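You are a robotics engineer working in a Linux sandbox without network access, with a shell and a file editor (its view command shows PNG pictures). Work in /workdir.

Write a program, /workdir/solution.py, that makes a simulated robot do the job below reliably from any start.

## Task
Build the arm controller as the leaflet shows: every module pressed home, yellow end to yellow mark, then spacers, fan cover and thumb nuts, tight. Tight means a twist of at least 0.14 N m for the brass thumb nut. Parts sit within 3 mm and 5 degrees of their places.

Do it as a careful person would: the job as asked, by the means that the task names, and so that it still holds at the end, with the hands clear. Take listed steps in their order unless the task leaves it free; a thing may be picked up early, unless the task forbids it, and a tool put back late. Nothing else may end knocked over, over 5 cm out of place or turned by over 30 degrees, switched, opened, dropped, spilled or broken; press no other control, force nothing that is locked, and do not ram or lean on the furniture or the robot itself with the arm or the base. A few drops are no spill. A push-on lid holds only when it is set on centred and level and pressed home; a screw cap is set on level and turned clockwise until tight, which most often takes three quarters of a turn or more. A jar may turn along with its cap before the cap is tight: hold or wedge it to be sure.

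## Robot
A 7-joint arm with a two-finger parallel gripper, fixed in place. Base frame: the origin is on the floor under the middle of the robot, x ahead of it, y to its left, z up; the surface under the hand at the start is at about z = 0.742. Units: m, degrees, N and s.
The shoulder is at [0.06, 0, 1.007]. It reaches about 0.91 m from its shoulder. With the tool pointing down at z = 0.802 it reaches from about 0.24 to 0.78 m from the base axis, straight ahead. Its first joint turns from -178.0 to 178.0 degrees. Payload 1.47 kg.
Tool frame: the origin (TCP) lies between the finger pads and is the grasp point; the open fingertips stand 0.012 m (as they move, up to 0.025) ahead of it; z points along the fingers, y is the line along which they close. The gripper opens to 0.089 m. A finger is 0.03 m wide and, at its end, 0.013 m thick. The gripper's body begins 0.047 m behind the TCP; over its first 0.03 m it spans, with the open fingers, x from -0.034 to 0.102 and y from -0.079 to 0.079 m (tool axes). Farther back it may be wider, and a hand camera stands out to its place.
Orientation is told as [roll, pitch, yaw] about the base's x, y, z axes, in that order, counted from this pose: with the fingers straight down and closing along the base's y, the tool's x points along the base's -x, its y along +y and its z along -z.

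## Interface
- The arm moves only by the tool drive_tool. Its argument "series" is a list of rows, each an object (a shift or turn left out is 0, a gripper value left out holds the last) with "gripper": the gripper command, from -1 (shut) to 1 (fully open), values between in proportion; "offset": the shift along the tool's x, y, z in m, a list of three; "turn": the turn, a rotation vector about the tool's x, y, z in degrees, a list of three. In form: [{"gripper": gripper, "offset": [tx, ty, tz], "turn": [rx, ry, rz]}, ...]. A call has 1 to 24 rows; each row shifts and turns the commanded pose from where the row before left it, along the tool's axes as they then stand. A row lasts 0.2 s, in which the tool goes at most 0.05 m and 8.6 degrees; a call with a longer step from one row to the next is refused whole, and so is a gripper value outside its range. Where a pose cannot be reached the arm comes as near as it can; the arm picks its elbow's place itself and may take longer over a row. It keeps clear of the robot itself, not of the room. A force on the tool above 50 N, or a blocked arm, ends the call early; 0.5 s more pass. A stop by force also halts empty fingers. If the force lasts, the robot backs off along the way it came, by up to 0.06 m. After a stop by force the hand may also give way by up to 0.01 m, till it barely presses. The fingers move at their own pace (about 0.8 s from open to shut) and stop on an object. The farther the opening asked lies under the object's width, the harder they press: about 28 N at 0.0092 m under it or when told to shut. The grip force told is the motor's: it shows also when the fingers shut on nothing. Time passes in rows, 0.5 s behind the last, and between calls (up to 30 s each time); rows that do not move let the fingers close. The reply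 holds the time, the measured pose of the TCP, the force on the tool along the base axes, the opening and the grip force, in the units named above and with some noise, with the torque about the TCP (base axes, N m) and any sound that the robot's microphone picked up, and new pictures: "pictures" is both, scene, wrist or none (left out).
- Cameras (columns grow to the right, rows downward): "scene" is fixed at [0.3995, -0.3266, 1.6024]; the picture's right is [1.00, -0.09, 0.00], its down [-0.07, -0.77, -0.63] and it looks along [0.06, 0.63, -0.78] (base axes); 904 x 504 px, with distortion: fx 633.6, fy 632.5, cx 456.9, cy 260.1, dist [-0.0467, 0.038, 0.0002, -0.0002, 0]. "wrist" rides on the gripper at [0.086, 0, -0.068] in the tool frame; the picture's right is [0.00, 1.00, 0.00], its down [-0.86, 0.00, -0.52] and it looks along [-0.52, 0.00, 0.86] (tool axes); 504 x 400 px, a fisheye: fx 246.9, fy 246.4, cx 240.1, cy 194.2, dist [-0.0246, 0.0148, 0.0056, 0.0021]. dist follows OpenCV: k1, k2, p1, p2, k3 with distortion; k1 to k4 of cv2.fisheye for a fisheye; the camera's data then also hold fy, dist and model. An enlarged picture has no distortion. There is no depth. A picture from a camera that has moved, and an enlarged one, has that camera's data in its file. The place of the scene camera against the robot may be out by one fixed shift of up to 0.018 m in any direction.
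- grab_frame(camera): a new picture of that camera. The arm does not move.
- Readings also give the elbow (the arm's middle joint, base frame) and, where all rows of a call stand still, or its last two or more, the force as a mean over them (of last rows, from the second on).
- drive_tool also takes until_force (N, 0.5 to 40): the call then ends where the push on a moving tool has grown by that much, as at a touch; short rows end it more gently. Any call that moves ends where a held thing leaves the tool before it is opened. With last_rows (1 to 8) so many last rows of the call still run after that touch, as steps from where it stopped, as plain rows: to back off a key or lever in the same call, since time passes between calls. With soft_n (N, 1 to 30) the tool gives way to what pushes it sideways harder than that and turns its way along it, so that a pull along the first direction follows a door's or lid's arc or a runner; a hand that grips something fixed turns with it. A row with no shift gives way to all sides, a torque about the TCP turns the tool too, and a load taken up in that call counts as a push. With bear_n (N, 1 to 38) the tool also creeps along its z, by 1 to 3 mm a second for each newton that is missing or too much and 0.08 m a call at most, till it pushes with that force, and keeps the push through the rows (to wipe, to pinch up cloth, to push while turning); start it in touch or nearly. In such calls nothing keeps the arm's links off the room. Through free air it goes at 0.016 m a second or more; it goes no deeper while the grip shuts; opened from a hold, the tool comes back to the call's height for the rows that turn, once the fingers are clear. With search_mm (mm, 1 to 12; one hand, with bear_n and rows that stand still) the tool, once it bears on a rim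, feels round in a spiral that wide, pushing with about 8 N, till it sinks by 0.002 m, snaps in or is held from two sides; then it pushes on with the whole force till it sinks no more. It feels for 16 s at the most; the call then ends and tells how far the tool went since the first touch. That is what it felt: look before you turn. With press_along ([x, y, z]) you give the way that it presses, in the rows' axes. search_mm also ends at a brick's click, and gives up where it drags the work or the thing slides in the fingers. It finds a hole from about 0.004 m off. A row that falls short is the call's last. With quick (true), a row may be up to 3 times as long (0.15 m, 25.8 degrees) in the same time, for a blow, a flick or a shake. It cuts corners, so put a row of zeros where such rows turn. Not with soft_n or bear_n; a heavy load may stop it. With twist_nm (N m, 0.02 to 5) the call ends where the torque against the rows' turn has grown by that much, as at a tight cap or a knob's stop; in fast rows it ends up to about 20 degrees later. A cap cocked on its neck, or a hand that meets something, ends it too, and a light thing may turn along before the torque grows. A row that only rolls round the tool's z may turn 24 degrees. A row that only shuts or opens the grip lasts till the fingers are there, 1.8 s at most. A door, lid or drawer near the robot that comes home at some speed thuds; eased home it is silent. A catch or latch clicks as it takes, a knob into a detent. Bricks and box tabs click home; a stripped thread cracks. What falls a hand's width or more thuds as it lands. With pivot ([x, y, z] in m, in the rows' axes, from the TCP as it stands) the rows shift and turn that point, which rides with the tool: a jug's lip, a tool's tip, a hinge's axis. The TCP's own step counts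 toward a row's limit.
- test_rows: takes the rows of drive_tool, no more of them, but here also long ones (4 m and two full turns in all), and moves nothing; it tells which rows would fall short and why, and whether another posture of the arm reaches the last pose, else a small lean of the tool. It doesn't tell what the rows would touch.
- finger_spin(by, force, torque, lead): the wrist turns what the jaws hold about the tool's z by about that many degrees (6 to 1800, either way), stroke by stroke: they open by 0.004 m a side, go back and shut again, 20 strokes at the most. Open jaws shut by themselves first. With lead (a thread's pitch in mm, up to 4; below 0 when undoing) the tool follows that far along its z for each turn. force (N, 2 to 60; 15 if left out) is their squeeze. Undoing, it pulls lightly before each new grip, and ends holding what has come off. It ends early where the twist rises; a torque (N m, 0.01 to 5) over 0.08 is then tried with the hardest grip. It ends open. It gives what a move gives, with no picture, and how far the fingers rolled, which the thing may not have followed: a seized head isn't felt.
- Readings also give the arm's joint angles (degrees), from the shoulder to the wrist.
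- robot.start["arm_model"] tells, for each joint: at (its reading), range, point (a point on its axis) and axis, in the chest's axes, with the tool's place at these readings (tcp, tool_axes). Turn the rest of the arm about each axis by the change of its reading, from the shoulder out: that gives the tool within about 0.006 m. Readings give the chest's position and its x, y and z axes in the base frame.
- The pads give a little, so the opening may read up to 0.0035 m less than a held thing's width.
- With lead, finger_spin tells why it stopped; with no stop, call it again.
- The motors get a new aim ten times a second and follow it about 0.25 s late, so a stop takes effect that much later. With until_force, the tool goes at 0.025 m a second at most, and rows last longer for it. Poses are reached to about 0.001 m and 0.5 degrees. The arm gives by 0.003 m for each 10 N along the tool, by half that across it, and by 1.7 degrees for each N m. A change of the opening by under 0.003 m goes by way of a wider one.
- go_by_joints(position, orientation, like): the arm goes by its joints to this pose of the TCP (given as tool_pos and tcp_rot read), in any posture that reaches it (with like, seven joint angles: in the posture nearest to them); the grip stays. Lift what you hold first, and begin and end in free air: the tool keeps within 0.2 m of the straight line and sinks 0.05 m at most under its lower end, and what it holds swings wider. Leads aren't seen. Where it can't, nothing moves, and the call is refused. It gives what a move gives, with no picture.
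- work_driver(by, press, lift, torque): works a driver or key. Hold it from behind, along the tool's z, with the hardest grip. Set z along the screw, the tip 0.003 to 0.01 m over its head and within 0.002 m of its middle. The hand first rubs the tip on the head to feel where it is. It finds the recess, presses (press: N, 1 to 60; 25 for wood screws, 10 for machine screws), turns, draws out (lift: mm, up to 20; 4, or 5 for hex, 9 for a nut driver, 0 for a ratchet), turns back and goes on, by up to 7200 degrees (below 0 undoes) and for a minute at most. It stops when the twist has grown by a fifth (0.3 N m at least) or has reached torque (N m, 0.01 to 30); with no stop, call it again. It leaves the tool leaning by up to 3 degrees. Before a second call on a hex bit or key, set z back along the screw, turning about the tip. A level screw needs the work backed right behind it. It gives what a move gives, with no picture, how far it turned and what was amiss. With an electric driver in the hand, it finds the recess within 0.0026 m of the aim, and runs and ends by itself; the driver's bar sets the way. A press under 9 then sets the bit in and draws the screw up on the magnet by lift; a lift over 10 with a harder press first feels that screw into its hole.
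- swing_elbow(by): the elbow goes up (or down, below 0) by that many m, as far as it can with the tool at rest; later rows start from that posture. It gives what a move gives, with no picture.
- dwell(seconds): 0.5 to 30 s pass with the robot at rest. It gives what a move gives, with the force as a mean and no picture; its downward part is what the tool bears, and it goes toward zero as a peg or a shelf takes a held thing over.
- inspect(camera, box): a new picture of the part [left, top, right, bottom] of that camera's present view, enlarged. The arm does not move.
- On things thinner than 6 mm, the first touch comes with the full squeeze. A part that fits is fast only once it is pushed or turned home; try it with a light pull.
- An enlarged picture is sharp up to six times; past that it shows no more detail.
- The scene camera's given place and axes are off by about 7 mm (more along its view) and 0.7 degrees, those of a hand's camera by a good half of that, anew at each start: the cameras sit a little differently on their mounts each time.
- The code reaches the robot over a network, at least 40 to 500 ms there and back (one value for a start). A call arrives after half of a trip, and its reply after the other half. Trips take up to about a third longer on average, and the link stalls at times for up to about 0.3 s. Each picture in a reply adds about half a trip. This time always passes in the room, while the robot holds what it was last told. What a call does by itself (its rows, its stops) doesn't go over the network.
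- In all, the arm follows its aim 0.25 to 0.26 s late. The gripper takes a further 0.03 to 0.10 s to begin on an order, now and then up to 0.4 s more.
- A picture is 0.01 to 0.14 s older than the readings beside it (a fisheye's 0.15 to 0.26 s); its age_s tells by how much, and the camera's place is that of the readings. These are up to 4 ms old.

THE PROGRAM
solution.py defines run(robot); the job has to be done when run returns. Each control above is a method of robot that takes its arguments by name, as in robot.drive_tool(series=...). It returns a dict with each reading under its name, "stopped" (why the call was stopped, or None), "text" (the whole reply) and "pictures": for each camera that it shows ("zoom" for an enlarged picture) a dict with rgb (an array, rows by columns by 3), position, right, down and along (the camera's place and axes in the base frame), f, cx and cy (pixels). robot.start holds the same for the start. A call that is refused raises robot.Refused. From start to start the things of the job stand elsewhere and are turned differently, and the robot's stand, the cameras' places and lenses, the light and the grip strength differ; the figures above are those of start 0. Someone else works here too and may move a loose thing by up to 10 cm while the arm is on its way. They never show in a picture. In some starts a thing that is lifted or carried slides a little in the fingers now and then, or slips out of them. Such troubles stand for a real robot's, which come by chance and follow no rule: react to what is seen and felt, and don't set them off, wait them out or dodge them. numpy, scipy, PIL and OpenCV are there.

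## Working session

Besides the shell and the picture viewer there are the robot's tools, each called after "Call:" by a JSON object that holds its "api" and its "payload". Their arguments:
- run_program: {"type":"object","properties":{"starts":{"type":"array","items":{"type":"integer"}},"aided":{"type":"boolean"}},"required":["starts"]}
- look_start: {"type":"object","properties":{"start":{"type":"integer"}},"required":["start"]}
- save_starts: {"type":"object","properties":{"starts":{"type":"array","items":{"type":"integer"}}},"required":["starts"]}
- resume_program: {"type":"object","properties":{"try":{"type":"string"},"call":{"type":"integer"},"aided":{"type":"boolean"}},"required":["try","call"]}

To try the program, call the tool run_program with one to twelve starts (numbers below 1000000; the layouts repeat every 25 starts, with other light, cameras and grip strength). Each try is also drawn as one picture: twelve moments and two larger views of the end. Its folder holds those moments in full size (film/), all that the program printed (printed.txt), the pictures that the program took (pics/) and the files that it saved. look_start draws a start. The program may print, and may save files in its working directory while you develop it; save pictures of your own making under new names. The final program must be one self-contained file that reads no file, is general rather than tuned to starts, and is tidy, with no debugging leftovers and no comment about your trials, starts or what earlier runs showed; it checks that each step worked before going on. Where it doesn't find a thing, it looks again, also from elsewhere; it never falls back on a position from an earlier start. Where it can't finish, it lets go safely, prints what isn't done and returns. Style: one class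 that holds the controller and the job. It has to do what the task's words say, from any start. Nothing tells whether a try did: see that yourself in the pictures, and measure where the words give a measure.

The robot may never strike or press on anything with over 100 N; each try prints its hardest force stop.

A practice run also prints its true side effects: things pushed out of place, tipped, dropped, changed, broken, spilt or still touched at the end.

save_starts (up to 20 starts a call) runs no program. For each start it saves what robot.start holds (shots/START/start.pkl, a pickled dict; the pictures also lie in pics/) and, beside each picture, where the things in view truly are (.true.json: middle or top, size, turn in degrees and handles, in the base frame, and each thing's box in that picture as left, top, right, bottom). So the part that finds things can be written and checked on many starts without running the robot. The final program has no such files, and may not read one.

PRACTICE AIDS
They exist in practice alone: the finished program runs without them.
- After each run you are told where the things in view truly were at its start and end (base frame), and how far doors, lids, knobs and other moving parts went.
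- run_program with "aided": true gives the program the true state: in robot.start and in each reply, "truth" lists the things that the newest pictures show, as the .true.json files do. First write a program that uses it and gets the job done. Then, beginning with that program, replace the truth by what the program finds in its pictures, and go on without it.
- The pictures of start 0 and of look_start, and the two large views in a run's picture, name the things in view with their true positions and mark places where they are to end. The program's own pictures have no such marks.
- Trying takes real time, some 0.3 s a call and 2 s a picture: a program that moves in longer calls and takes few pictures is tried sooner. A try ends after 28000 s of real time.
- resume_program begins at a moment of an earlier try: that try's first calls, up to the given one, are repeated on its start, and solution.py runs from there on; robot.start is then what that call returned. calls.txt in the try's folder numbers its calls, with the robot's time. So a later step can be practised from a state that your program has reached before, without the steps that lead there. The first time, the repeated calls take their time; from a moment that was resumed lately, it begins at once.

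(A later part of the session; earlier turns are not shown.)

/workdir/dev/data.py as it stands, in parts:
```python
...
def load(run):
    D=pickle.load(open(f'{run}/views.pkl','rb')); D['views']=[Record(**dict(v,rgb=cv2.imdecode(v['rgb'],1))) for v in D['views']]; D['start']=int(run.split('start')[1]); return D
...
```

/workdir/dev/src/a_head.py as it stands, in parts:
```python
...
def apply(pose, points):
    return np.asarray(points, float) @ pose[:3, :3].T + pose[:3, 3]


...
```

```bash
cd /workdir; cat tmp/g1.py; echo ------; cat tmp/g2.py; echo ------; cat dev/data.py; echo -----; cat dev/tr.py dev/fails.py dev/trace.py; ls runs runs/017* | head -60
```

```text
import os; os.environ['OMP_NUM_THREADS']=os.environ['OPENBLAS_NUM_THREADS']='1'
import sys; sys.path.insert(0,'/workdir/dev')
from data import *
import data,time
data.run_views=lambda run:dict(pickle.load(open(f'/workdir/runs/{run}/views.pkl','rb')),start=int(run.split('start')[1]))
CASES=[('017_start105',90,RED,(-25,139)),('017_start104',275,PURPLE,(-22,101)),('017_start112',714,PLUG,(284,258)),('017_start105',740,PLUG,(-14,-23)),('017_start101',1075,PLUG,(290,250))]
def case(run,call,K,uv):
    D,a=restore(run,call); P=apply(a.board,(*uv,0)); part=min([p for p in a.parts if p.kind is K],key=lambda p:norm(p.spot-P)); return a,part
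if __name__=='__main__':
  for c in CASES:
    a,part=case(*c); print(c[0],apply(inv(a.board),part.spot),'base',part.spot,'up',part.pose[2,2],'mat',a.mat.ravel(),'bearing',heading(part.spot-a.shoulder)-heading(a.board[:,0]))
    print('  near',[(p.kind.name,apply(inv(a.board),p.spot)[:2].round().tolist(),round(p.trust,2)) for p in a.parts if norm(p.spot-part.spot)<80 and p is not part])
    t=time.time(); r=a.plan_moving(part); print('  ',r and (r.stance,r.room),time.time()-t)
------
from g1 import *
from scipy.optimize import differential_evolution as DE
print(len(HAND),len(FINGER))
for c in CASES[int(sys.argv[1])::2]:
    a,part=case(*c); shape,pose=part.kind,part.pose; ob=a.obstacles(part); print("CASE",c[0],c[3],flush=True)
    for line,yaw in product(pose[:3,:3].T,(90,-90)):
        if abs(line[2])>.5: continue
        side=Record(yaw=heading(line)+yaw,slope=100*abs(line[2])); side.heights,side.ends=toppling(shape,pose,hand(side.yaw)[:3,1])
        t=time.time()
        r=DE(lambda x:a.try_grasp(part,side,x,ob).cost,list(zip([-40,-110,-45,-25,2,-25,0],[75,110,45,25,25,25,1])),popsize=6,maxiter=40,polish=False,seed=0,tol=0)
        p=a.try_grasp(part,side,r.x,ob); T=pose@p.tool; way=[shift(*(k*p.back))@T for k in (0,.3,1)]; j=a.posture(T)
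        print('  ',round(wrap(side.yaw-heading(part.spot-a.shoulder))),r.x.round(1).tolist(),'room%.1f cost%.0f lean%.0f fall%.1f'%(p.room,p.cost,p.lean,p.fall),'tab%.1f'%a.clearance(T,p.opening,ob[-1:]),'reach',[round(a.spare_reach(w),1) for w in way[::2]],'clr',[round(a.clearance(w,p.opening,ob[:-1]),1) for w in way[::2]],a.reachable(T,p.back),j is not None and j[[3,6]].round(),'%.0fs'%(time.time()-t),flush=True)
------
import sys; sys.path.insert(0,'/workdir/dev')
import pickle,glob,cv2,numpy as np
from types import SimpleNamespace as Record
np.set_printoptions(precision=2,suppress=True,linewidth=170)
def load(run):
    D=pickle.load(open(f'{run}/views.pkl','rb')); D['views']=[Record(**dict(v,rgb=cv2.imdecode(v['rgb'],1))) for v in D['views']]; D['start']=int(run.split('start')[1]); return D
def sheet(ims,cols,name='/workdir/tmp/m.png',size=None):
    if size: ims=[cv2.resize(i,None,fx=size/max(i.shape[:2]),fy=size/max(i.shape[:2]),interpolation=cv2.INTER_AREA) for i in ims]
    h=max(i.shape[0] for i in ims); w=max(i.shape[1] for i in ims); out=np.zeros((-(-len(ims)//cols)*h,cols*w,3),np.uint8)
    for k,i in enumerate(ims): out[k//cols*h:k//cols*h+i.shape[0],k%cols*w:k%cols*w+i.shape[1]]=i
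    cv2.imwrite(name,out[...,::-1])
from main import *
def asm(D):
    st=pickle.load(open(f'/workdir/shots/{D["start"]%25}/start.pkl','rb')); a=Assembler(Record(start=st)); a.mount=D['mount']; return a
def draw(a,v,shape,pose,im=None,k=1):
    im=cv2.resize(v.rgb,None,fx=k,fy=k) if im is None else im
    P,px,ac,w=a.find_edges(v,v.camera,shape,pose,2.5); uv=a.project(v,apply(pose,P))
    for p,q,ww in zip(uv,px,w): cv2.circle(im,tuple((((p+.5)*k-.5)*8).astype(int)),6,(0,255,0) if ww>.3 and norm(p-q)<1.2 else (255,0,0) if ww>.3 else (255,0,255),-1,cv2.LINE_AA,3)
    return im
RUNS=sorted(glob.glob('/workdir/runs/01[12]_*'))
def calibrated(r):
    D=load(r); a=asm(D); B,M=pickle.load(open('/workdir/tmp/cal.pkl','rb'))[r]; a.mount=a.mount@M; a.board=B; a.table=742.
    for v in D['views']: v.camera=v.camera@M
    return D,a
def kind_of(name):
    for k,K in (('red d',RED),('purple d',PURPLE),('teal p',POWER),('black r',RADIO),('blue p',PROCESSOR),('relay',RELAY),('terminal',PLUG),('spacer',SPACER),('thumb',NUT),('fan c',COVER)):
        if k in name: return K
def truths(v):
    return [(K,shift(t['centre'][0]*1e3,t['centre'][1]*1e3,742)@turn(Z,t.get('yaw',0)),t) for t in v.truth or [] for K in [kind_of(t['name'])] if K]
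def run_views(run):
    run=run if '/' in run else '/workdir/runs/'+run
    D=pickle.load(open(f'{run}/views.pkl','rb')); D['start']=int(run.split('start')[1])
    fs=[f for f in glob.glob(f'{run}/pics/*.png') if 'scene' not in f and '/000_' not in f]
    import os; fs.sort(key=lambda f:(int(os.path.basename(f).split('_')[0]),'zoom' in f,f))
    if len(fs)!=len(D['views']): print('count differs',len(fs),len(D['views']))
    class V(Record):
        def __getattr__(s,k):
            if k=='rgb': s.rgb=cv2.imread(s.file)[...,::-1].copy(); return s.rgb
            if k=='fingers': return Assembler.fingers(Record(gap=s.gap,tool=s.tool))
            if k=='assembly': s.assembly=np.array([region(s.board,*b) for b in BOARD.boxes]); return s.assembly
            raise AttributeError(k)
    D['views']=[V(**v,file=f) for v,f in zip(D['views'],fs)]; D['by']={v.call:v for v in D['views']}
    return D
BYNAME={k.name:k for k in KINDS}
def states(run):
    run=run if '/' in run else '/workdir/runs/'+run; out=[]
    with open(run+'/states.pkl','rb') as o:
        while True:
            try: out.append(pickle.load(o))
            except EOFError: return out
def restore(run,call):
    """assembler as at the last snapshot before this call"""
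    D=run_views(run); a=asm(D); n,s=[x for x in states(run) if x[0]<=call][-1]
    for k in 'mount board table furniture mat tiles aim'.split(): setattr(a,k,s[k])
    a.parts=[Record(kind=BYNAME[k],pose=p,trust=t,spot=apply(p,BYNAME[k].middle),suspects=[BYNAME[k]],views=[],peak=1) for k,p,t in s['parts']]; a.fitted=[Record(kind=BYNAME[k],pose=p) for k,p in s['fitted']]
    a.needed=a.needed[len(a.fitted):]
    return D,a
-----
# tr.py run from to [all] : condensed trace with truth of kind
import sys,re,pickle,numpy as np
sys.path.insert(0,'/workdir/dev')
from data import *
run='/workdir/runs/'+sys.argv[1]; a,b=int(sys.argv[2]),int(sys.argv[3]); full=len(sys.argv)>4
L=pickle.load(open(run+'/log.pkl','rb')); B=pickle.load(open(run+'/views.pkl','rb'))['board']; n=0; last={}
def tru(n):
    out=[]
    for t in L[n-1].get('truth') or []:
        K=kind_of(t['name']); 
        if K is None: continue
        p=apply(inv(B),np.array(t['centre'])*1e3); key=(K.name,)+tuple((p/2).round())
        if all(k!=K.name or norm(q-p)>2.5 for k,q in seen): 
            seen.append((K.name,p))
            if n>=a: out.append(f"{K.name[:9]}@{p.round(0).tolist()} y{wrap(t.get('yaw',0)-heading(B[:,0])):.0f} tilt{t.get('tilt',0)}")
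    return out
seen=[]
for l in open(run+'/trace.txt'):
    m=re.match(r'(\d+) ',l)
    if m:
        n=int(m[1]); t=tru(n)
        if t and a<=n<=b: print('  TRUE',n,t)
    if a<=n<=b and (full or (l[0]=='#' and not l.startswith(('# fit measure','# seen []')) ) or 'STOP' in l and 'as much as was asked' not in l or 'thud' in l): print((f'{n} ' if l[0]=='#' else '')+l.rstrip()[:230])
# list every drop: where it came to rest, and the outcome
import sys,re,pickle,glob
sys.path.insert(0,'/workdir/dev')
from data import *
for run in sorted(glob.glob('/workdir/runs/'+sys.argv[1]+'*')):
    L=pickle.load(open(run+'/log.pkl','rb')); B=pickle.load(open(run+'/views.pkl','rb'))['board']; n=0; drop=None
    for l in open(run+'/trace.txt'):
        m=re.match(r'(\d+) ',l)
        if m: n=int(m[1])
        if l.startswith('# ====='): K=BYNAME[l.split(' ',3)[3].strip()]
        if l.startswith('# INJECT') and drop is None:
            before=[np.array(t['centre'])*1e3 for e in L[:n] for t in e.get('truth') or [] if kind_of(t['name']) is K]
            drop=f'{n} none'
            for e in L[n+3:n+40]:
                T=[t for t in e.get('truth') or [] if kind_of(t['name']) is K and min([norm(np.array(t['centre'])*1e3-b) for b in before]+[9])>2]
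                if T: t=T[0]; drop=f"{n} {apply(inv(B),np.array(t['centre'])*1e3).round(0).tolist()} y{wrap(t.get('yaw',0)-heading(B[:,0])):.0f} tilt{t.get('tilt',0)}"; break
        if l.startswith('# RESULT'):
            if drop: print(run[-3:],l[9:].split('[')[0],drop,len(eval(l[l.index('['):])))
            drop=None
"""Development wrapper: records each call of the program."""
import pickle, time, re, numpy as np
SKIP=('t','tool_pos','tcp_rot','wrist_force','moment','finger_gap','gripper_force','joint angles','elbow','chest position','chest axes',"joints allow a turn about the tool's z of",'stopped')
class Trace:
    def __init__(s,robot):
        s.r=robot; s.start=robot.start; s.Refused=robot.Refused; s.log=[]; s.f=open('trace.txt','w',buffering=1); s.t0=time.time(); s.cpu=time.process_time(); s.tag=''
    def note(s,*a): print('#',*a,file=s.f)
    def __getattr__(s,name):
        def f(**kw):
            cpu=time.process_time()-s.cpu
            try: r=getattr(s.r,name)(**kw)
            except s.Refused as e: s.note('refused',name,e); raise
            e={k:v for k,v in r.items() if k!='pictures'}
            e['pictures']={c:{k:v for k,v in p.items() if k!='rgb'} for c,p in (r.get('pictures') or {}).items()}
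            e.update(name=name,kw=kw,tag=s.tag); s.log.append(e)
            o=' '.join(f'{k}={v if k!="series" else len(v)}' for k,v in kw.items() if k not in('position','orientation','like','seconds','camera'))
            if 'series' in kw and 'gripper' in kw['series'][0]: o+=' g=%.1f'%((kw['series'][0]['gripper']+1)*44.5)
            line=f'{len(s.log)} {name.replace("drive_tool","drive")} {o}'
            if 'tool_pos' in r:
                ex=[l[:90] for l in r['text'].split('\n') if l.split(':')[0] not in SKIP and not l.startswith('stopped') and (not l.startswith('mean force') or max(map(abs,eval(l[11:])))>1.2)]
                line+=f" t{r['t']} {[round(v*1e3,1) for v in r['tool_pos']]} {r['tcp_rot']} gap {r['finger_gap']*1e3:.1f}"
                if np.abs(r['wrist_force']).max()>2: line+=f" F{r['wrist_force']}"
                if abs(r['moment'][2])>.07: line+=f" Mz{r['moment'][2]}"
                if r['stopped']: line+=' STOP '+re.sub(r'; the commanded.*','',r['stopped'])[:100]
                if ex: line+=' '+str(ex)
            if cpu>1: line+=f' cpu{cpu:.1f}'
            print(line,file=s.f); s.cpu=time.process_time()
            return r
        return f
    def save(s,end=True): pickle.dump(s.log,open('log.pkl','wb')); end and s.note('real',round(time.time()-s.t0),'cpu',round(time.process_time()))
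runs:
002_start1
003_start1
004_start1
005_start1
006_start1
007_start1
008_start1
009_start1
010_start10
010_start12
011_start0
011_start2
011_start3
011_start4
011_start5
011_start6
011_start7
011_start8
012_start10
012_start11
012_start12
012_start26
012_start9
013_start0
013_start1
013_start11
013_start2
013_start3
013_start5
014_start25
014_start28
014_start31
014_start32
014_start33
014_start35
015_start26
015_start27
015_start30
015_start36
015_start50
015_start53
016_start100
016_start101
016_start102
016_start104
016_start105
016_start107
016_start109
016_start112
017_start100
017_start101
017_start102
017_start104
017_start105
017_start107
017_start109
017_start112

runs/017_start100:
```

View /workdir/start0/pics/000_scene.png

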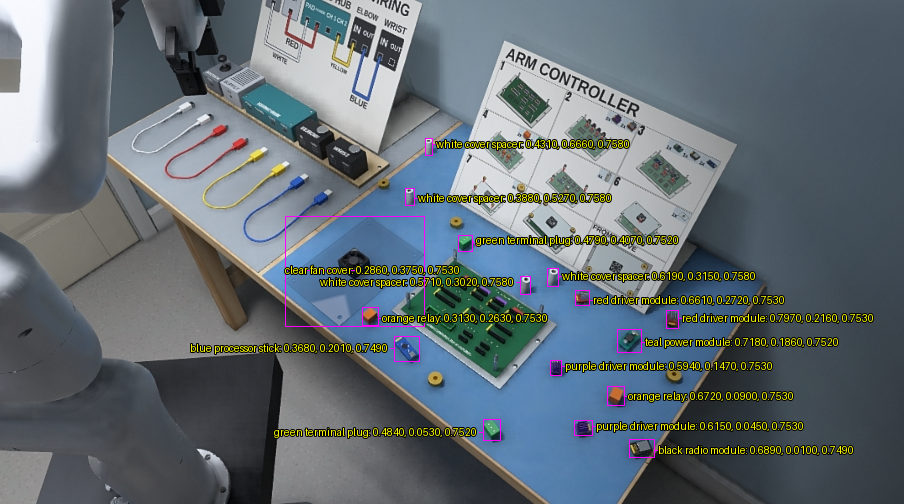

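```bash
cd /workdir; cat > tmp/s1.py <<'E'
import sys,re,pickle,glob,os
sys.path.insert(0,'/workdir/dev')
from data import *
tot=0
for run in sorted(glob.glob('/workdir/runs/01[3-7]*')):
    if not os.path.exists(run+'/log.pkl'): continue
    L=pickle.load(open(run+'/log.pkl','rb')); B=pickle.load(open(run+'/views.pkl','rb')).get('board')
    if B is None: continue
    picks=0; last=None; out=[]
    for i,e in enumerate(L):
        s=e['kw'].get('series')
        if s and s[0].get('gripper')==-1 and e['finger_gap']>.004: picks+=1; last=i
        if e.get('stopped') and 'left the tool' in e['stopped'] and not any('gripper' in r for r in s or []):
            p=apply(inv(B),np.array(e['tool_pos'])*1e3); q=apply(inv(B),np.array(L[last]['tool_pos'])*1e3)
            out.append(f"   call {i+1} +{i-last} calls, {e['t']-L[last]['t']:.1f}s gap {L[last]['finger_gap']*1e3:.1f} from {q.round(0).tolist()} at {p.round(0).tolist()}")
    tot+=picks; print(run[-12:],picks); print('\n'.join(out)) if out else 0
print(tot)
E
python tmp/s1.py; grep -c SLID runs/01[3-7]*/trace.txt
```

```text
s/013_start0 3
   call 80 +2 calls, 2.4s gap 10.5 from [158.0, 6.0, 26.0] at [157.0, 6.0, 91.0]
s/013_start1 21
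   call 457 +2 calls, 2.2s gap 13.8 from [-310.0, 124.0, 30.0] at [-310.0, 124.0, 95.0]
   call 563 +6 calls, 14.5s gap 21.1 from [-33.0, 122.0, 19.0] at [114.0, 46.0, 79.0]
/013_start11 23
s/013_start2 15
s/013_start3 5
s/013_start5 20
/014_start25 8
/014_start28 7
/014_start31 9
/014_start32 8
   call 156 +2 calls, 2.1s gap 15.7 from [180.0, -90.0, 24.0] at [180.0, -90.0, 89.0]
/014_start33 9
/014_start35 7
/015_start26 12
/015_start27 23
/015_start30 23
/015_start36 24
   call 492 +5 calls, 11.3s gap 13.9 from [-340.0, -48.0, 20.0] at [198.0, -66.0, 42.0]
/015_start50 10
   call 257 +2 calls, 5.8s gap 15.5 from [251.0, 21.0, 24.0] at [55.0, -42.0, 91.0]
/015_start53 24
016_start100 2
016_start101 2
016_start102 5
016_start104 3
016_start105 1
016_start107 1
016_start109 2
016_start112 1
   call 61 +2 calls, 5.7s gap 10.4 from [225.0, 64.0, 25.0] at [45.0, 67.0, 93.0]
017_start100 48
   call 329 +2 calls, 6.6s gap 15.6 from [181.0, 7.0, 22.0] at [163.0, 9.0, 102.0]
017_start101 29
017_start102 19
017_start104 29
017_start105 23
017_start107 29
017_start109 18
017_start112 31
   call 301 +5 calls, 7.8s gap 35.9 from [217.0, -68.0, 16.0] at [55.0, -4.0, 81.0]
   call 474 +2 calls, 4.5s gap 15.4 from [199.0, -44.0, 23.0] at [17.0, -44.0, 89.0]
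   call 584 +3 calls, 5.2s gap 14.7 from [6.0, 138.0, 21.0] at [174.0, -25.0, 84.0]
   call 632 +2 calls, 4.4s gap 15.0 from [176.0, -31.0, 24.0] at [41.0, -25.0, 90.0]
494
runs/013_start0/trace.txt:0
runs/013_start1/trace.txt:0
runs/013_start11/trace.txt:0
runs/013_start2/trace.txt:0
runs/013_start3/trace.txt:0
runs/013_start5/trace.txt:0
runs/014_start25/trace.txt:0
runs/014_start28/trace.txt:0
runs/014_start31/trace.txt:0
runs/014_start32/trace.txt:0
runs/014_start33/trace.txt:0
runs/014_start35/trace.txt:0
runs/015_start26/trace.txt:0
runs/015_start27/trace.txt:0
runs/015_start30/trace.txt:2
runs/015_start36/trace.txt:2
runs/015_start50/trace.txt:0
runs/015_start53/trace.txt:0
runs/016_start100/trace.txt:1
runs/016_start101/trace.txt:0
runs/016_start102/trace.txt:0
runs/016_start104/trace.txt:0
runs/016_start105/trace.txt:0
runs/016_start107/trace.txt:0
runs/016_start109/trace.txt:0
runs/016_start112/trace.txt:0
runs/017_start100/trace.txt:1
runs/017_start101/trace.txt:0
runs/017_start102/trace.txt:0
runs/017_start104/trace.txt:1
runs/017_start105/trace.txt:1
runs/017_start107/trace.txt:1
runs/017_start109/trace.txt:0
runs/017_start112/trace.txt:1
```

```bash
cd /workdir; python dev/tr.py 017_start112 296 312 1 | cut -c1-220; echo ....; python dev/tr.py 017_start112 471 484 1| cut -c1-220; echo ....; python dev/tr.py 017_start112 580 594 1| cut -c1-220;  echo ....; python dev/tr.py 017_start112 629 645 1| cut -c1-220
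```

```text
296 drive series=1 g=0.0 t594.8 [584.7, 121.8, 769.0] [-0.1, 0.2, -137.9] gap 35.9
  TRUE 297 ['teal powe@[218.0, -65.0, 64.0] y-3 tilt0']
297 drive series=4 t596.8 [586.5, 123.2, 834.0] [0.0, 0.3, -137.9] gap 35.9
  TRUE 298 ['teal powe@[151.0, 46.0, 11.0] y65 tilt76']
298 drive series=6 t599.1 [515.2, 282.6, 833.5] [0.0, 0.1, -135.0] gap 25.7
  TRUE 299 ['teal powe@[211.0, 59.0, -1.0] y31 tilt0']
299 dwell  t600.7 [515.4, 282.1, 833.3] [0.0, 0.1, -135.0] gap 0.0
300 inspect box=[167, 176, 316, 325]
300 # !!!!! the teal power module has slipped
301 drive series=1 until_force=20 t602.6 [515.4, 282.2, 833.2] [0.0, 0.1, -135.0] gap 0.0 STOP stopped in row 1: the held thing left the tool
301 # ===== 4 teal power module
302 go_by_joints  t604.3 [469.3, 251.2, 995.5] [0.0, 10.0, -148.1] gap 0.0
303 dwell  t605.8 [469.5, 251.6, 995.3] [0.0, 9.9, -148.1] gap 0.0
304 inspect box=[140, 14, 338, 212]
304 # seen ['thumb nut@[145.0, -97.0] y47 m0.85 t1.35', 'thumb nut@[-58.0, -99.0] y44 m0.90 t1.31', 'green plu@[5.0, 145.0] y104 m0.74 t1.16', 'blue proc@[171.0, -16.0] y53 m0.75 t1.07']
305 go_by_joints  t609.1 [418.2, 227.1, 885.1] [0.0, 9.9, -147.6] gap 0.0
306 dwell  t610.6 [418.3, 227.2, 885.2] [0.0, 9.9, -147.6] gap 0.0
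307 inspect box=[150, 25, 327, 202]
307 # seen ['thumb nut@[-58.0, -100.0] y48 m0.94 t1.36']
308 go_by_joints  t614.1 [602.2, 198.0, 874.2] [0.0, 10.1, -159.7] gap 0.0
309 dwell  t615.6 [602.2, 198.0, 874.2] [0.0, 10.1, -159.7] gap 0.0
310 inspect box=[151, 24, 328, 201]
310 # seen ['black rad@[262.0, 13.0] y-145 m0.77 t1.04', 'teal powe@[211.0, 58.0] y31 m0.81 t0.99']
311 go_by_joints  t621.1 [643.6, 115.2, 792.9] [-0.1, 45.2, -105.7] gap 0.0
312 dwell  t622.5 [643.5, 115.4, 792.8] [-0.1, 45.2, -105.7] gap 0.0
....
471 drive series=3 until_force=5 t942.6 [589.0, 152.2, 775.9] [-0.1, -0.1, 149.7] gap 25.8
472 drive series=1 g=0.0 t944.3 [589.1, 152.2, 776.0] [-0.1, -0.1, 149.7] gap 15.4
473 drive series=4 t946.2 [590.3, 153.1, 841.5] [-0.1, -0.1, 149.7] gap 15.4
  TRUE 474 ['orange re@[138.0, -36.0, 0.0] y10 tilt0']
474 drive series=6 t948.8 [460.2, 281.0, 841.3] [-0.2, 0.3, 135.3] gap 0.0 STOP stopped in row 6: the held thing left the tool
474 # !!!!! a move ended early: stopped in row 6: the held thing left the tool; the commanded pose is now the measured one
475 drive series=1 until_force=20 t950.0 [460.5, 280.8, 841.3] [-0.2, 0.2, 135.3] gap 0.0
475 # ===== 7 orange relay
476 go_by_joints  t952.8 [415.4, 247.9, 994.9] [-0.1, 9.9, -145.0] gap 0.0
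477 dwell  t954.3 [415.3, 247.8, 995.2] [-0.1, 9.9, -144.9] gap 0.0
478 inspect box=[140, 13, 338, 211]
478 # seen ['thumb nut@[-58.0, -100.0] y45 m0.80 t1.21', 'thumb nut@[145.0, -97.0] y48 m0.94 t1.44', 'thumb nut@[-129.0, -126.0] y46 m0.93 t1.43', 'orange re@[138.0, -36.0] y-171 m1.00 t1.44']
479 go_by_joints  t957.4 [496.8, 176.5, 875.9] [-0.2, 9.6, -157.7] gap 0.0
480 dwell  t958.9 [496.5, 176.8, 876.2] [-0.1, 9.8, -157.6] gap 0.0
481 inspect box=[151, 24, 328, 201]
481 # seen ['orange re@[138.0, -36.0] y-169 m0.84 t1.25', 'thumb nut@[145.0, -98.0] y45 m0.92 t1.42']
482 go_by_joints  t963.6 [529.9, 99.3, 793.9] [-0.4, 45.0, -103.1] gap 0.0
483 dwell  t965.1 [529.8, 99.4, 794.0] [-0.4, 44.9, -103.1] gap 0.0
484 inspect box=[162, 35, 317, 190]
....
580 drive series=2 until_force=5 t1163.1 [581.4, 417.7, 773.4] [0.1, 13.9, -124.5] gap 21.7
581 drive series=1 g=0.0 t1164.8 [581.3, 417.6, 773.3] [0.1, 13.9, -124.5] gap 14.7
  TRUE 582 ['green plu@[5.0, 133.0, 63.0] y-80 tilt0']
582 drive series=4 t1166.6 [573.0, 408.8, 836.6] [0.1, 13.9, -124.5] gap 14.7
  TRUE 583 ['green plu@[117.0, -122.0, 12.0] y65 tilt164']
583 drive series=6 t1168.8 [585.3, 183.0, 836.7] [-0.1, 14.0, -162.3] gap 3.9
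  TRUE 584 ['green plu@[122.0, -117.0, -1.0] y-105 tilt90']
584 drive series=2 t1170.0 [584.5, 182.9, 836.4] [0.0, 13.8, -162.3] gap 0.0 STOP stopped in row 1: the held thing left the tool
584 # !!!!! a move ended early: stopped in row 1: the held thing left the tool; the commanded pose is now the measured one
585 drive series=1 until_force=20 t1171.2 [584.6, 183.1, 843.3] [0.0, 13.9, -162.3] gap 0.0
585 # ===== 9 green plug
586 go_by_joints  t1173.0 [532.8, 163.4, 994.8] [-0.1, 10.4, -160.8] gap 0.0
587 dwell  t1174.4 [533.0, 163.4, 994.9] [-0.1, 10.3, -160.8] gap 0.0
588 inspect box=[140, 15, 338, 213]
588 # seen ['thumb nut@[145.0, -97.0] y47 m0.86 t1.36', 'green plu@[123.0, -117.0] y64 m0.48 t0.91']
589 go_by_joints  t1177.5 [427.6, 132.8, 874.8] [-0.1, 10.2, -159.8] gap 0.0
590 dwell  t1179.0 [427.9, 132.7, 875.4] [-0.1, 10.1, -159.8] gap 0.0
591 inspect box=[151, 25, 328, 202]
591 # seen ['green plu@[122.0, -118.0] y64 m0.31 t0.81', 'thumb nut@[145.0, -98.0] y55 m0.88 t1.38']
592 go_by_joints  t1184.0 [455.1, 52.9, 792.5] [-0.2, 45.2, -105.1] gap 0.0
593 dwell  t1185.5 [455.0, 53.0, 792.6] [-0.2, 45.2, -105.1] gap 0.0
594 inspect box=[161, 36, 315, 191]
....
629 drive series=3 until_force=5 t1271.5 [581.3, 177.4, 776.5] [-0.1, 0.1, -117.4] gap 25.1
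630 drive series=1 g=0.0 t1272.9 [581.4, 177.4, 776.7] [-0.1, 0.1, -117.4] gap 15.0
  TRUE 631 ['green plu@[176.0, -32.0, 66.0] y-73 tilt0']
631 drive series=4 t1274.7 [581.3, 176.5, 842.7] [-0.1, 0.1, -117.4] gap 15.0
  TRUE 632 ['green plu@[127.0, -27.0, -1.0] y-57 tilt0']
632 drive series=12 t1277.3 [490.3, 277.4, 843.1] [0.2, 0.0, -75.8] gap 0.3 STOP stopped in row 9: the held thing left the tool
632 # !!!!! a move ended early: stopped in row 9: the held thing left the tool; the commanded pose is now the measured one
632 # ===== 9 green plug
633 go_by_joints  t1280.0 [444.9, 245.8, 995.0] [0.2, 9.9, -147.1] gap 0.3
634 dwell  t1281.5 [445.2, 245.9, 994.9] [0.2, 9.9, -147.0] gap 0.3
635 inspect box=[139, 14, 337, 212]
635 # seen ['thumb nut@[-58.0, -99.0] y44 m0.85 t1.35', 'green plu@[127.0, -27.0] y123 m0.74 t1.19', 'thumb nut@[145.0, -97.0] y47 m0.87 t1.37']
636 go_by_joints  t1284.5 [496.1, 189.6, 876.0] [-0.1, 9.7, -156.2] gap 0.3
637 dwell  t1286.0 [496.0, 189.7, 876.3] [-0.1, 9.8, -156.2] gap 0.3
638 inspect box=[150, 24, 327, 201]
638 # seen ['green plu@[126.0, -27.0] y123 m0.75 t1.22', 'thumb nut@[145.0, -97.0] y42 m0.90 t1.40']
639 go_by_joints  t1290.9 [531.3, 113.8, 793.7] [0.1, 44.8, -101.0] gap 0.3
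640 dwell  t1292.4 [531.1, 113.8, 793.7] [0.0, 44.8, -101.1] gap 0.3
641 inspect box=[162, 36, 317, 190]
642 go_by_joints  t1294.8 [531.9, 114.2, 854.9] [0.1, 44.7, -101.1] gap 0.3
643 go_by_joints  t1298.4 [455.7, 172.8, 854.1] [0.5, 45.0, -156.0] gap 0.3
644 go_by_joints  t1300.0 [455.2, 172.3, 793.4] [0.0, 44.9, -156.3] gap 0.3
645 dwell  t1301.5 [455.6, 172.3, 793.8] [-0.1, 45.0, -156.3] gap 0.3
```

```bash
cd /workdir; python dev/fails.py 017 | grep -v True; grep -n RESULT runs/017_start109/trace.txt | cut -c1-200
```

```text
100 10 green plug board False  778 [-22.0, -44.0, 18.0] y0 tilt26 2
101 9 green plug any False  927 [29.0, 14.0, 10.0] y54 tilt90 2
101 12 spacer hover False  1134 [88.0, 58.0, 16.0] y15 tilt0 2
102 5 black radio module hover False  270 [5.0, -3.0, 15.0] y1 tilt26 3
102 9 green plug board False  570 [464.0, -107.0, -746.0] y130 tilt90 2
102 11 spacer any False  769 [-88.0, 58.0, 16.0] y-100 tilt0 2
104 5 black radio module hover False  594 [-5.0, -29.0, 9.0] y92 tilt165 2
104 11 spacer hover False  1044 [-88.0, 59.0, 15.0] y-173 tilt0 2
105 0 red driver board False  58 [-25.0, 139.0, -4.0] y-9 tilt102 5
105 10 green plug board False  673 [-14.0, -23.0, 10.0] y162 tilt105 5
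107 5 black radio module hover False  405 [1.0, -3.0, 16.0] y1 tilt30 2
107 11 spacer hover False  830 [-88.0, 58.0, 16.0] y2 tilt0 2
109 0 red driver board False  96 [-67.0, 13.0, 12.0] y98 tilt73 3
109 4 teal power module board False  290 [51.0, 5.0, 12.0] y-12 tilt0 2
109 7 orange relay board False  474 [-157.0, -67.0, -2.0] y-38 tilt90 2
109 9 green plug board False  646 [31.0, -48.0, 18.0] y-179 tilt102 2
109 11 spacer hover False  912 [-89.0, 58.0, 16.0] y151 tilt0 2
112 12 spacer board False  876 [88.0, 57.0, 16.0] y-22 tilt0 2
291:# RESULT 0 red driver board False ['the red driver is not where it was', 'a move ended early: injected: the held t', "LookupError('search cut short')"]
330:# RESULT 1 purple driver None True []
366:# RESULT 2 purple driver None True []
406:# RESULT 3 red driver None True []
609:# RESULT 4 teal power module board False ['the teal power module has slipped', "LookupError('search cut short')"]
648:# RESULT 5 black radio module None True []
685:# RESULT 6 blue processor None True []
865:# RESULT 7 orange relay board False ['a move ended early: injected: the held t', "LookupError('search cut short')"]
910:# RESULT 8 orange relay None True []
1147:# RESULT 9 green plug board False ['a move ended early: injected: the held t', "LookupError('search cut short')"]
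1300:# RESULT 10 green plug hover True ['the green plug has slipped']
1533:# RESULT 11 spacer hover False ['the spacer has slipped', "LookupError('search cut short')"]
```

```bash
cd /workdir; python dev/tr.py 017_start109 470 520 1| grep -v "dwell\|go_by" | cut -c1-260; python dev/tr.py 017_start109 520 620 | grep -i "orange\|stud" | cut -c1-260; grep -n -B3 -A2 refused runs/017*/trace.txt | cut -c1-260
```

```text
470 drive series=3 until_force=5 t957.4 [416.2, 431.9, 775.8] [0.1, -0.1, -56.4] gap 20.9
471 drive series=2 until_force=5 t958.5 [417.6, 433.3, 778.6] [0.1, -0.1, -56.4] gap 20.9
472 drive series=2 until_force=5 t959.7 [417.6, 432.2, 777.7] [0.1, 0.0, -56.4] gap 20.9
473 drive series=1 g=0.0 t960.8 [416.4, 432.6, 777.6] [0.1, -0.1, -56.4] gap 15.6
  TRUE 474 ['orange re@[-120.0, 32.0, 67.0] y169 tilt0']
474 drive series=4 t962.6 [416.8, 432.0, 845.2] [0.1, 0.0, -56.4] gap 15.6
474 # INJECT board [-47.0, 0.0, 91.0]
  TRUE 475 ['spacer@[-196.0, -56.0, -1.0] y-84 tilt90', 'red drive@[-71.0, 22.0, 9.0] y-75 tilt117', 'orange re@[-157.0, -67.0, -1.0] y51 tilt90']
475 drive series=4 t964.3 [453.5, 320.0, 842.5] [0.3, 0.0, -47.8] gap 29.4
476 drive series=1 g=0.0 t965.7 [453.3, 320.5, 842.4] [0.2, -0.1, -47.8] gap 0.0
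476 # !!!!! a move ended early: injected: the held thing left the tool
476 # ===== 5 orange relay
479 inspect box=[140, 13, 339, 211]
479 # seen ['green plu@[85.0, -87.0] y127 m0.89 t1.35', 'thumb nut@[2.0, -111.0] y44 m0.87 t1.25', 'thumb nut@[-91.0, -92.0] y44 m0.80 t1.24', 'thumb nut@[4.0, 115.0] y44 m0.94 t1.44']
482 inspect box=[151, 24, 328, 202]
482 # seen ['orange re@[-156.0, -68.0] y142 m0.66 t0.89', 'orange re@[-204.0, -59.0] y-80 m0.60 t0.62']
485 inspect box=[163, 35, 318, 190]
490 inspect box=[163, 35, 318, 189]
490 # studied spacer@[-196.0, -56.0] y-84 up0.00 t1.27 q0.97 z1.4 ['gree', 'spac', 'thum', 'oran']
493 inspect box=[151, 24, 328, 202]
493 # seen ['thumb nut@[-92.0, -92.0] y34 m0.87 t1.37', 'spacer@[-188.0, -55.0] y46 m0.38 t0.87']
496 inspect box=[140, 13, 338, 211]
496 # seen ['thumb nut@[2.0, -111.0] y49 m0.96 t1.46', 'thumb nut@[-92.0, -92.0] y44 m0.96 t1.46', 'orange re@[-9.0, -155.0] y109 m0.96 t1.32', 'fan cover@[-257.0, 3.0] y89 m0.76 t1.19', 'spacer@[-203.0, -57.0] y45 m0.56 t0.86', 'spac
499 inspect box=[151, 24, 329, 201]
499 # seen ['orange re@[-157.0, -68.0] y142 m0.52 t0.77']
502 inspect box=[162, 35, 317, 190]
506 inspect box=[163, 35, 318, 189]
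506 # studied thumb nut@[-199.0, -90.0] y-22 up0.02 t-0.00 q0.18 z-0.1 ['oran', 'thum']
509 inspect box=[151, 23, 329, 200]
509 # seen ['orange re@[-157.0, -69.0] y143 m0.51 t0.83']
512 inspect box=[151, 23, 328, 201]
512 # seen ['thumb nut@[2.0, -112.0] y54 m0.67 t1.17', 'orange re@[5.0, -173.0] y180 m0.51 t0.63']
515 inspect box=[152, 23, 329, 201]
515 # seen []
518 inspect box=[141, 13, 339, 211]
518 # seen ['thumb nut@[2.0, -111.0] y48 m0.95 t1.45', 'thumb nut@[-91.0, -92.0] y44 m1.00 t1.43', 'thumb nut@[-154.0, -67.0] y46 m0.44 t0.94', 'orange re@[-8.0, -155.0] y109 m0.95 t1.34', 'spacer@[-189.0, -56.0] y45 m0.46 t0.82']
524 # seen ['orange re@[-8.0, -155.0] y109 m0.85 t1.32', 'thumb nut@[2.0, -111.0] y57 m0.67 t1.17']
527 # seen ['thumb nut@[3.0, -111.0] y47 m0.83 t1.20', 'green plu@[85.0, -86.0] y128 m0.82 t1.27', 'thumb nut@[-91.0, -92.0] y45 m0.91 t1.33', 'orange re@[-8.0, -155.0] y109 m0.89 t1.20']
536 # seen ['orange re@[-157.0, -68.0] y143 m0.83 t1.13', 'thumb nut@[-91.0, -92.0] y44 m0.91 t1.41', 'spacer@[-203.0, -57.0] y49 m0.56 t0.99', 'fan cover@[-257.0, 3.0] y89 m0.77 t1.23']
546 # studied spacer@[-327.0, -88.0] y-123 up-0.01 t-0.00 q0.17 z-0.1 ['oran', 'gree', 'spac']
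561 # seen ['spacer@[-159.0, 89.0] y46 m0.86 t1.36', 'orange re@[-214.0, -3.0] y-179 m0.43 t0.79']
571 # studied spacer@[-196.0, -56.0] y96 up0.00 t1.27 q0.97 z1.9 ['oran', 'gree', 'spac', 'thum']
577 # RESULT 7 orange relay board False ['a move ended early: injected: the held t', "LookupError('search cut short')"]
578 # ===== 5 orange relay
581 # seen ['thumb nut@[2.0, -112.0] y46 m0.87 t1.34', 'orange re@[-8.0, -155.0] y110 m0.86 t1.27']
588 # studied orange re@[-8.0, -155.0] y109 t1.19 q0.99 z-0.5 ['oran', 'gree', 'spac']
592 # fit pick orange relay q0.77 [-0.1, -0.21, -0.2, 0.0, -0.0, -0.01]
  TRUE 596 ['orange re@[-9.0, -154.0, 65.0] y-71 tilt0']
  TRUE 597 ['orange re@[51.0, -42.0, 65.0] y-0 tilt0']
  TRUE 600 ['orange re@[52.0, -43.0, 22.0] y-0 tilt0']
  TRUE 607 ['orange re@[52.0, -43.0, 13.0] y-0 tilt0']
609 # RESULT 8 orange relay None True []
runs/017_start102/trace.txt-518-377 dwell  t848.7 [313.9, -355.9, 1003.0] [0.1, 9.9, 125.2] gap 0.3
runs/017_start102/trace.txt-519-378 inspect box=[139, 12, 337, 211]
runs/017_start102/trace.txt-520-# seen ['orange re@[168.0, 8.0] y118 m0.78 t1.12', 'green plu@[309.0, -143.0] y-127 m0.95 t1.43', 'orange re@[217.0, -114.0] y127 m0.71 t1.10']
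runs/017_start102/trace.txt:521:# refused go_by_joints it found no way there; nothing moved
runs/017_start102/trace.txt:522:# !!!!! go_by_joints was refused: it found no way there; nothing moved
runs/017_start102/trace.txt-523-# ===== 5 black radio module
runs/017_start102/trace.txt-524-379 go_by_joints  t853.0 [350.1, -52.9, 886.2] [0.0, 10.1, 169.8] gap 0.3 cpu1.3
--
runs/017_start102/trace.txt-691-                   ^^^^^^^^^^^^^^^^^^^^^^^^^^^^^^^^^^^^^
runs/017_start102/trace.txt-692-LookupError: search cut short
runs/017_start102/trace.txt-693-
runs/017_start102/trace.txt:694:# RESULT 5 black radio module hover False ['the black radio module has slipped', 'go_by_joints was refused: it found no wa', "LookupError('search cut short')"]
runs/017_start102/trace.txt-695-492 drive series=2 t1179.6 [316.8, 240.2, 943.6] [-0.2, 10.3, -137.2] gap 0.3
runs/017_start102/trace.txt-696-# ===== 5 blue processor
--
runs/017_start105/trace.txt-1066-773 dwell  t1533.4 [145.1, 291.3, 798.3] [-0.3, 35.1, -36.2] gap 0.4
runs/017_start105/trace.txt-1067-774 inspect box=[163, 34, 317, 188]
runs/017_start105/trace.txt-1068-775 go_by_joints  t1537.2 [64.4, 240.3, 799.9] [-0.1, -15.9, -90.8] gap 0.4
runs/017_start105/trace.txt:1069:# refused go_by_joints it found no way there; nothing moved
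runs/017_start105/trace.txt:1070:# !!!!! go_by_joints was refused: it found no way there; nothing moved
runs/017_start105/trace.txt-1071-776 drive series=3 until_force=20 t1539.5 [64.8, 240.7, 842.1] [-0.2, -15.9, -90.8] gap 0.4
runs/017_start105/trace.txt-1072-# ===== 8 green plug
--
runs/017_start105/trace.txt-1085-# studied green plu@[-15.0, -23.0] y-17 up-0.24 t0.92 q0.89 z11.5 ['gree', 'spac']
runs/017_start105/trace.txt-1086-# moving green plu@[-15.0, -23.0] y-17 up-0.24 t0.92 None
runs/017_start105/trace.txt-1087-# !!!!! there is no way to grasp the green plug
runs/017_start105/trace.txt:1088:# RESULT 10 green plug board False ['a move ended early: injected: the held t', 'there is no way to grasp the green plug', 'there is no way to grasp the green plug', 'go_by_joints was refused: it found no wa', 'there is no way 
runs/017_start105/trace.txt-1089-788 drive series=1 until_force=20 t1586.6 [293.1, 221.8, 841.6] [0.1, 24.9, 180.0] gap 0.4 cpu29.2
runs/017_start105/trace.txt-1090-789 drive series=1 until_force=20 t1587.4 [293.2, 221.9, 841.5] [0.1, 24.9, -180.0] gap 0.4
```

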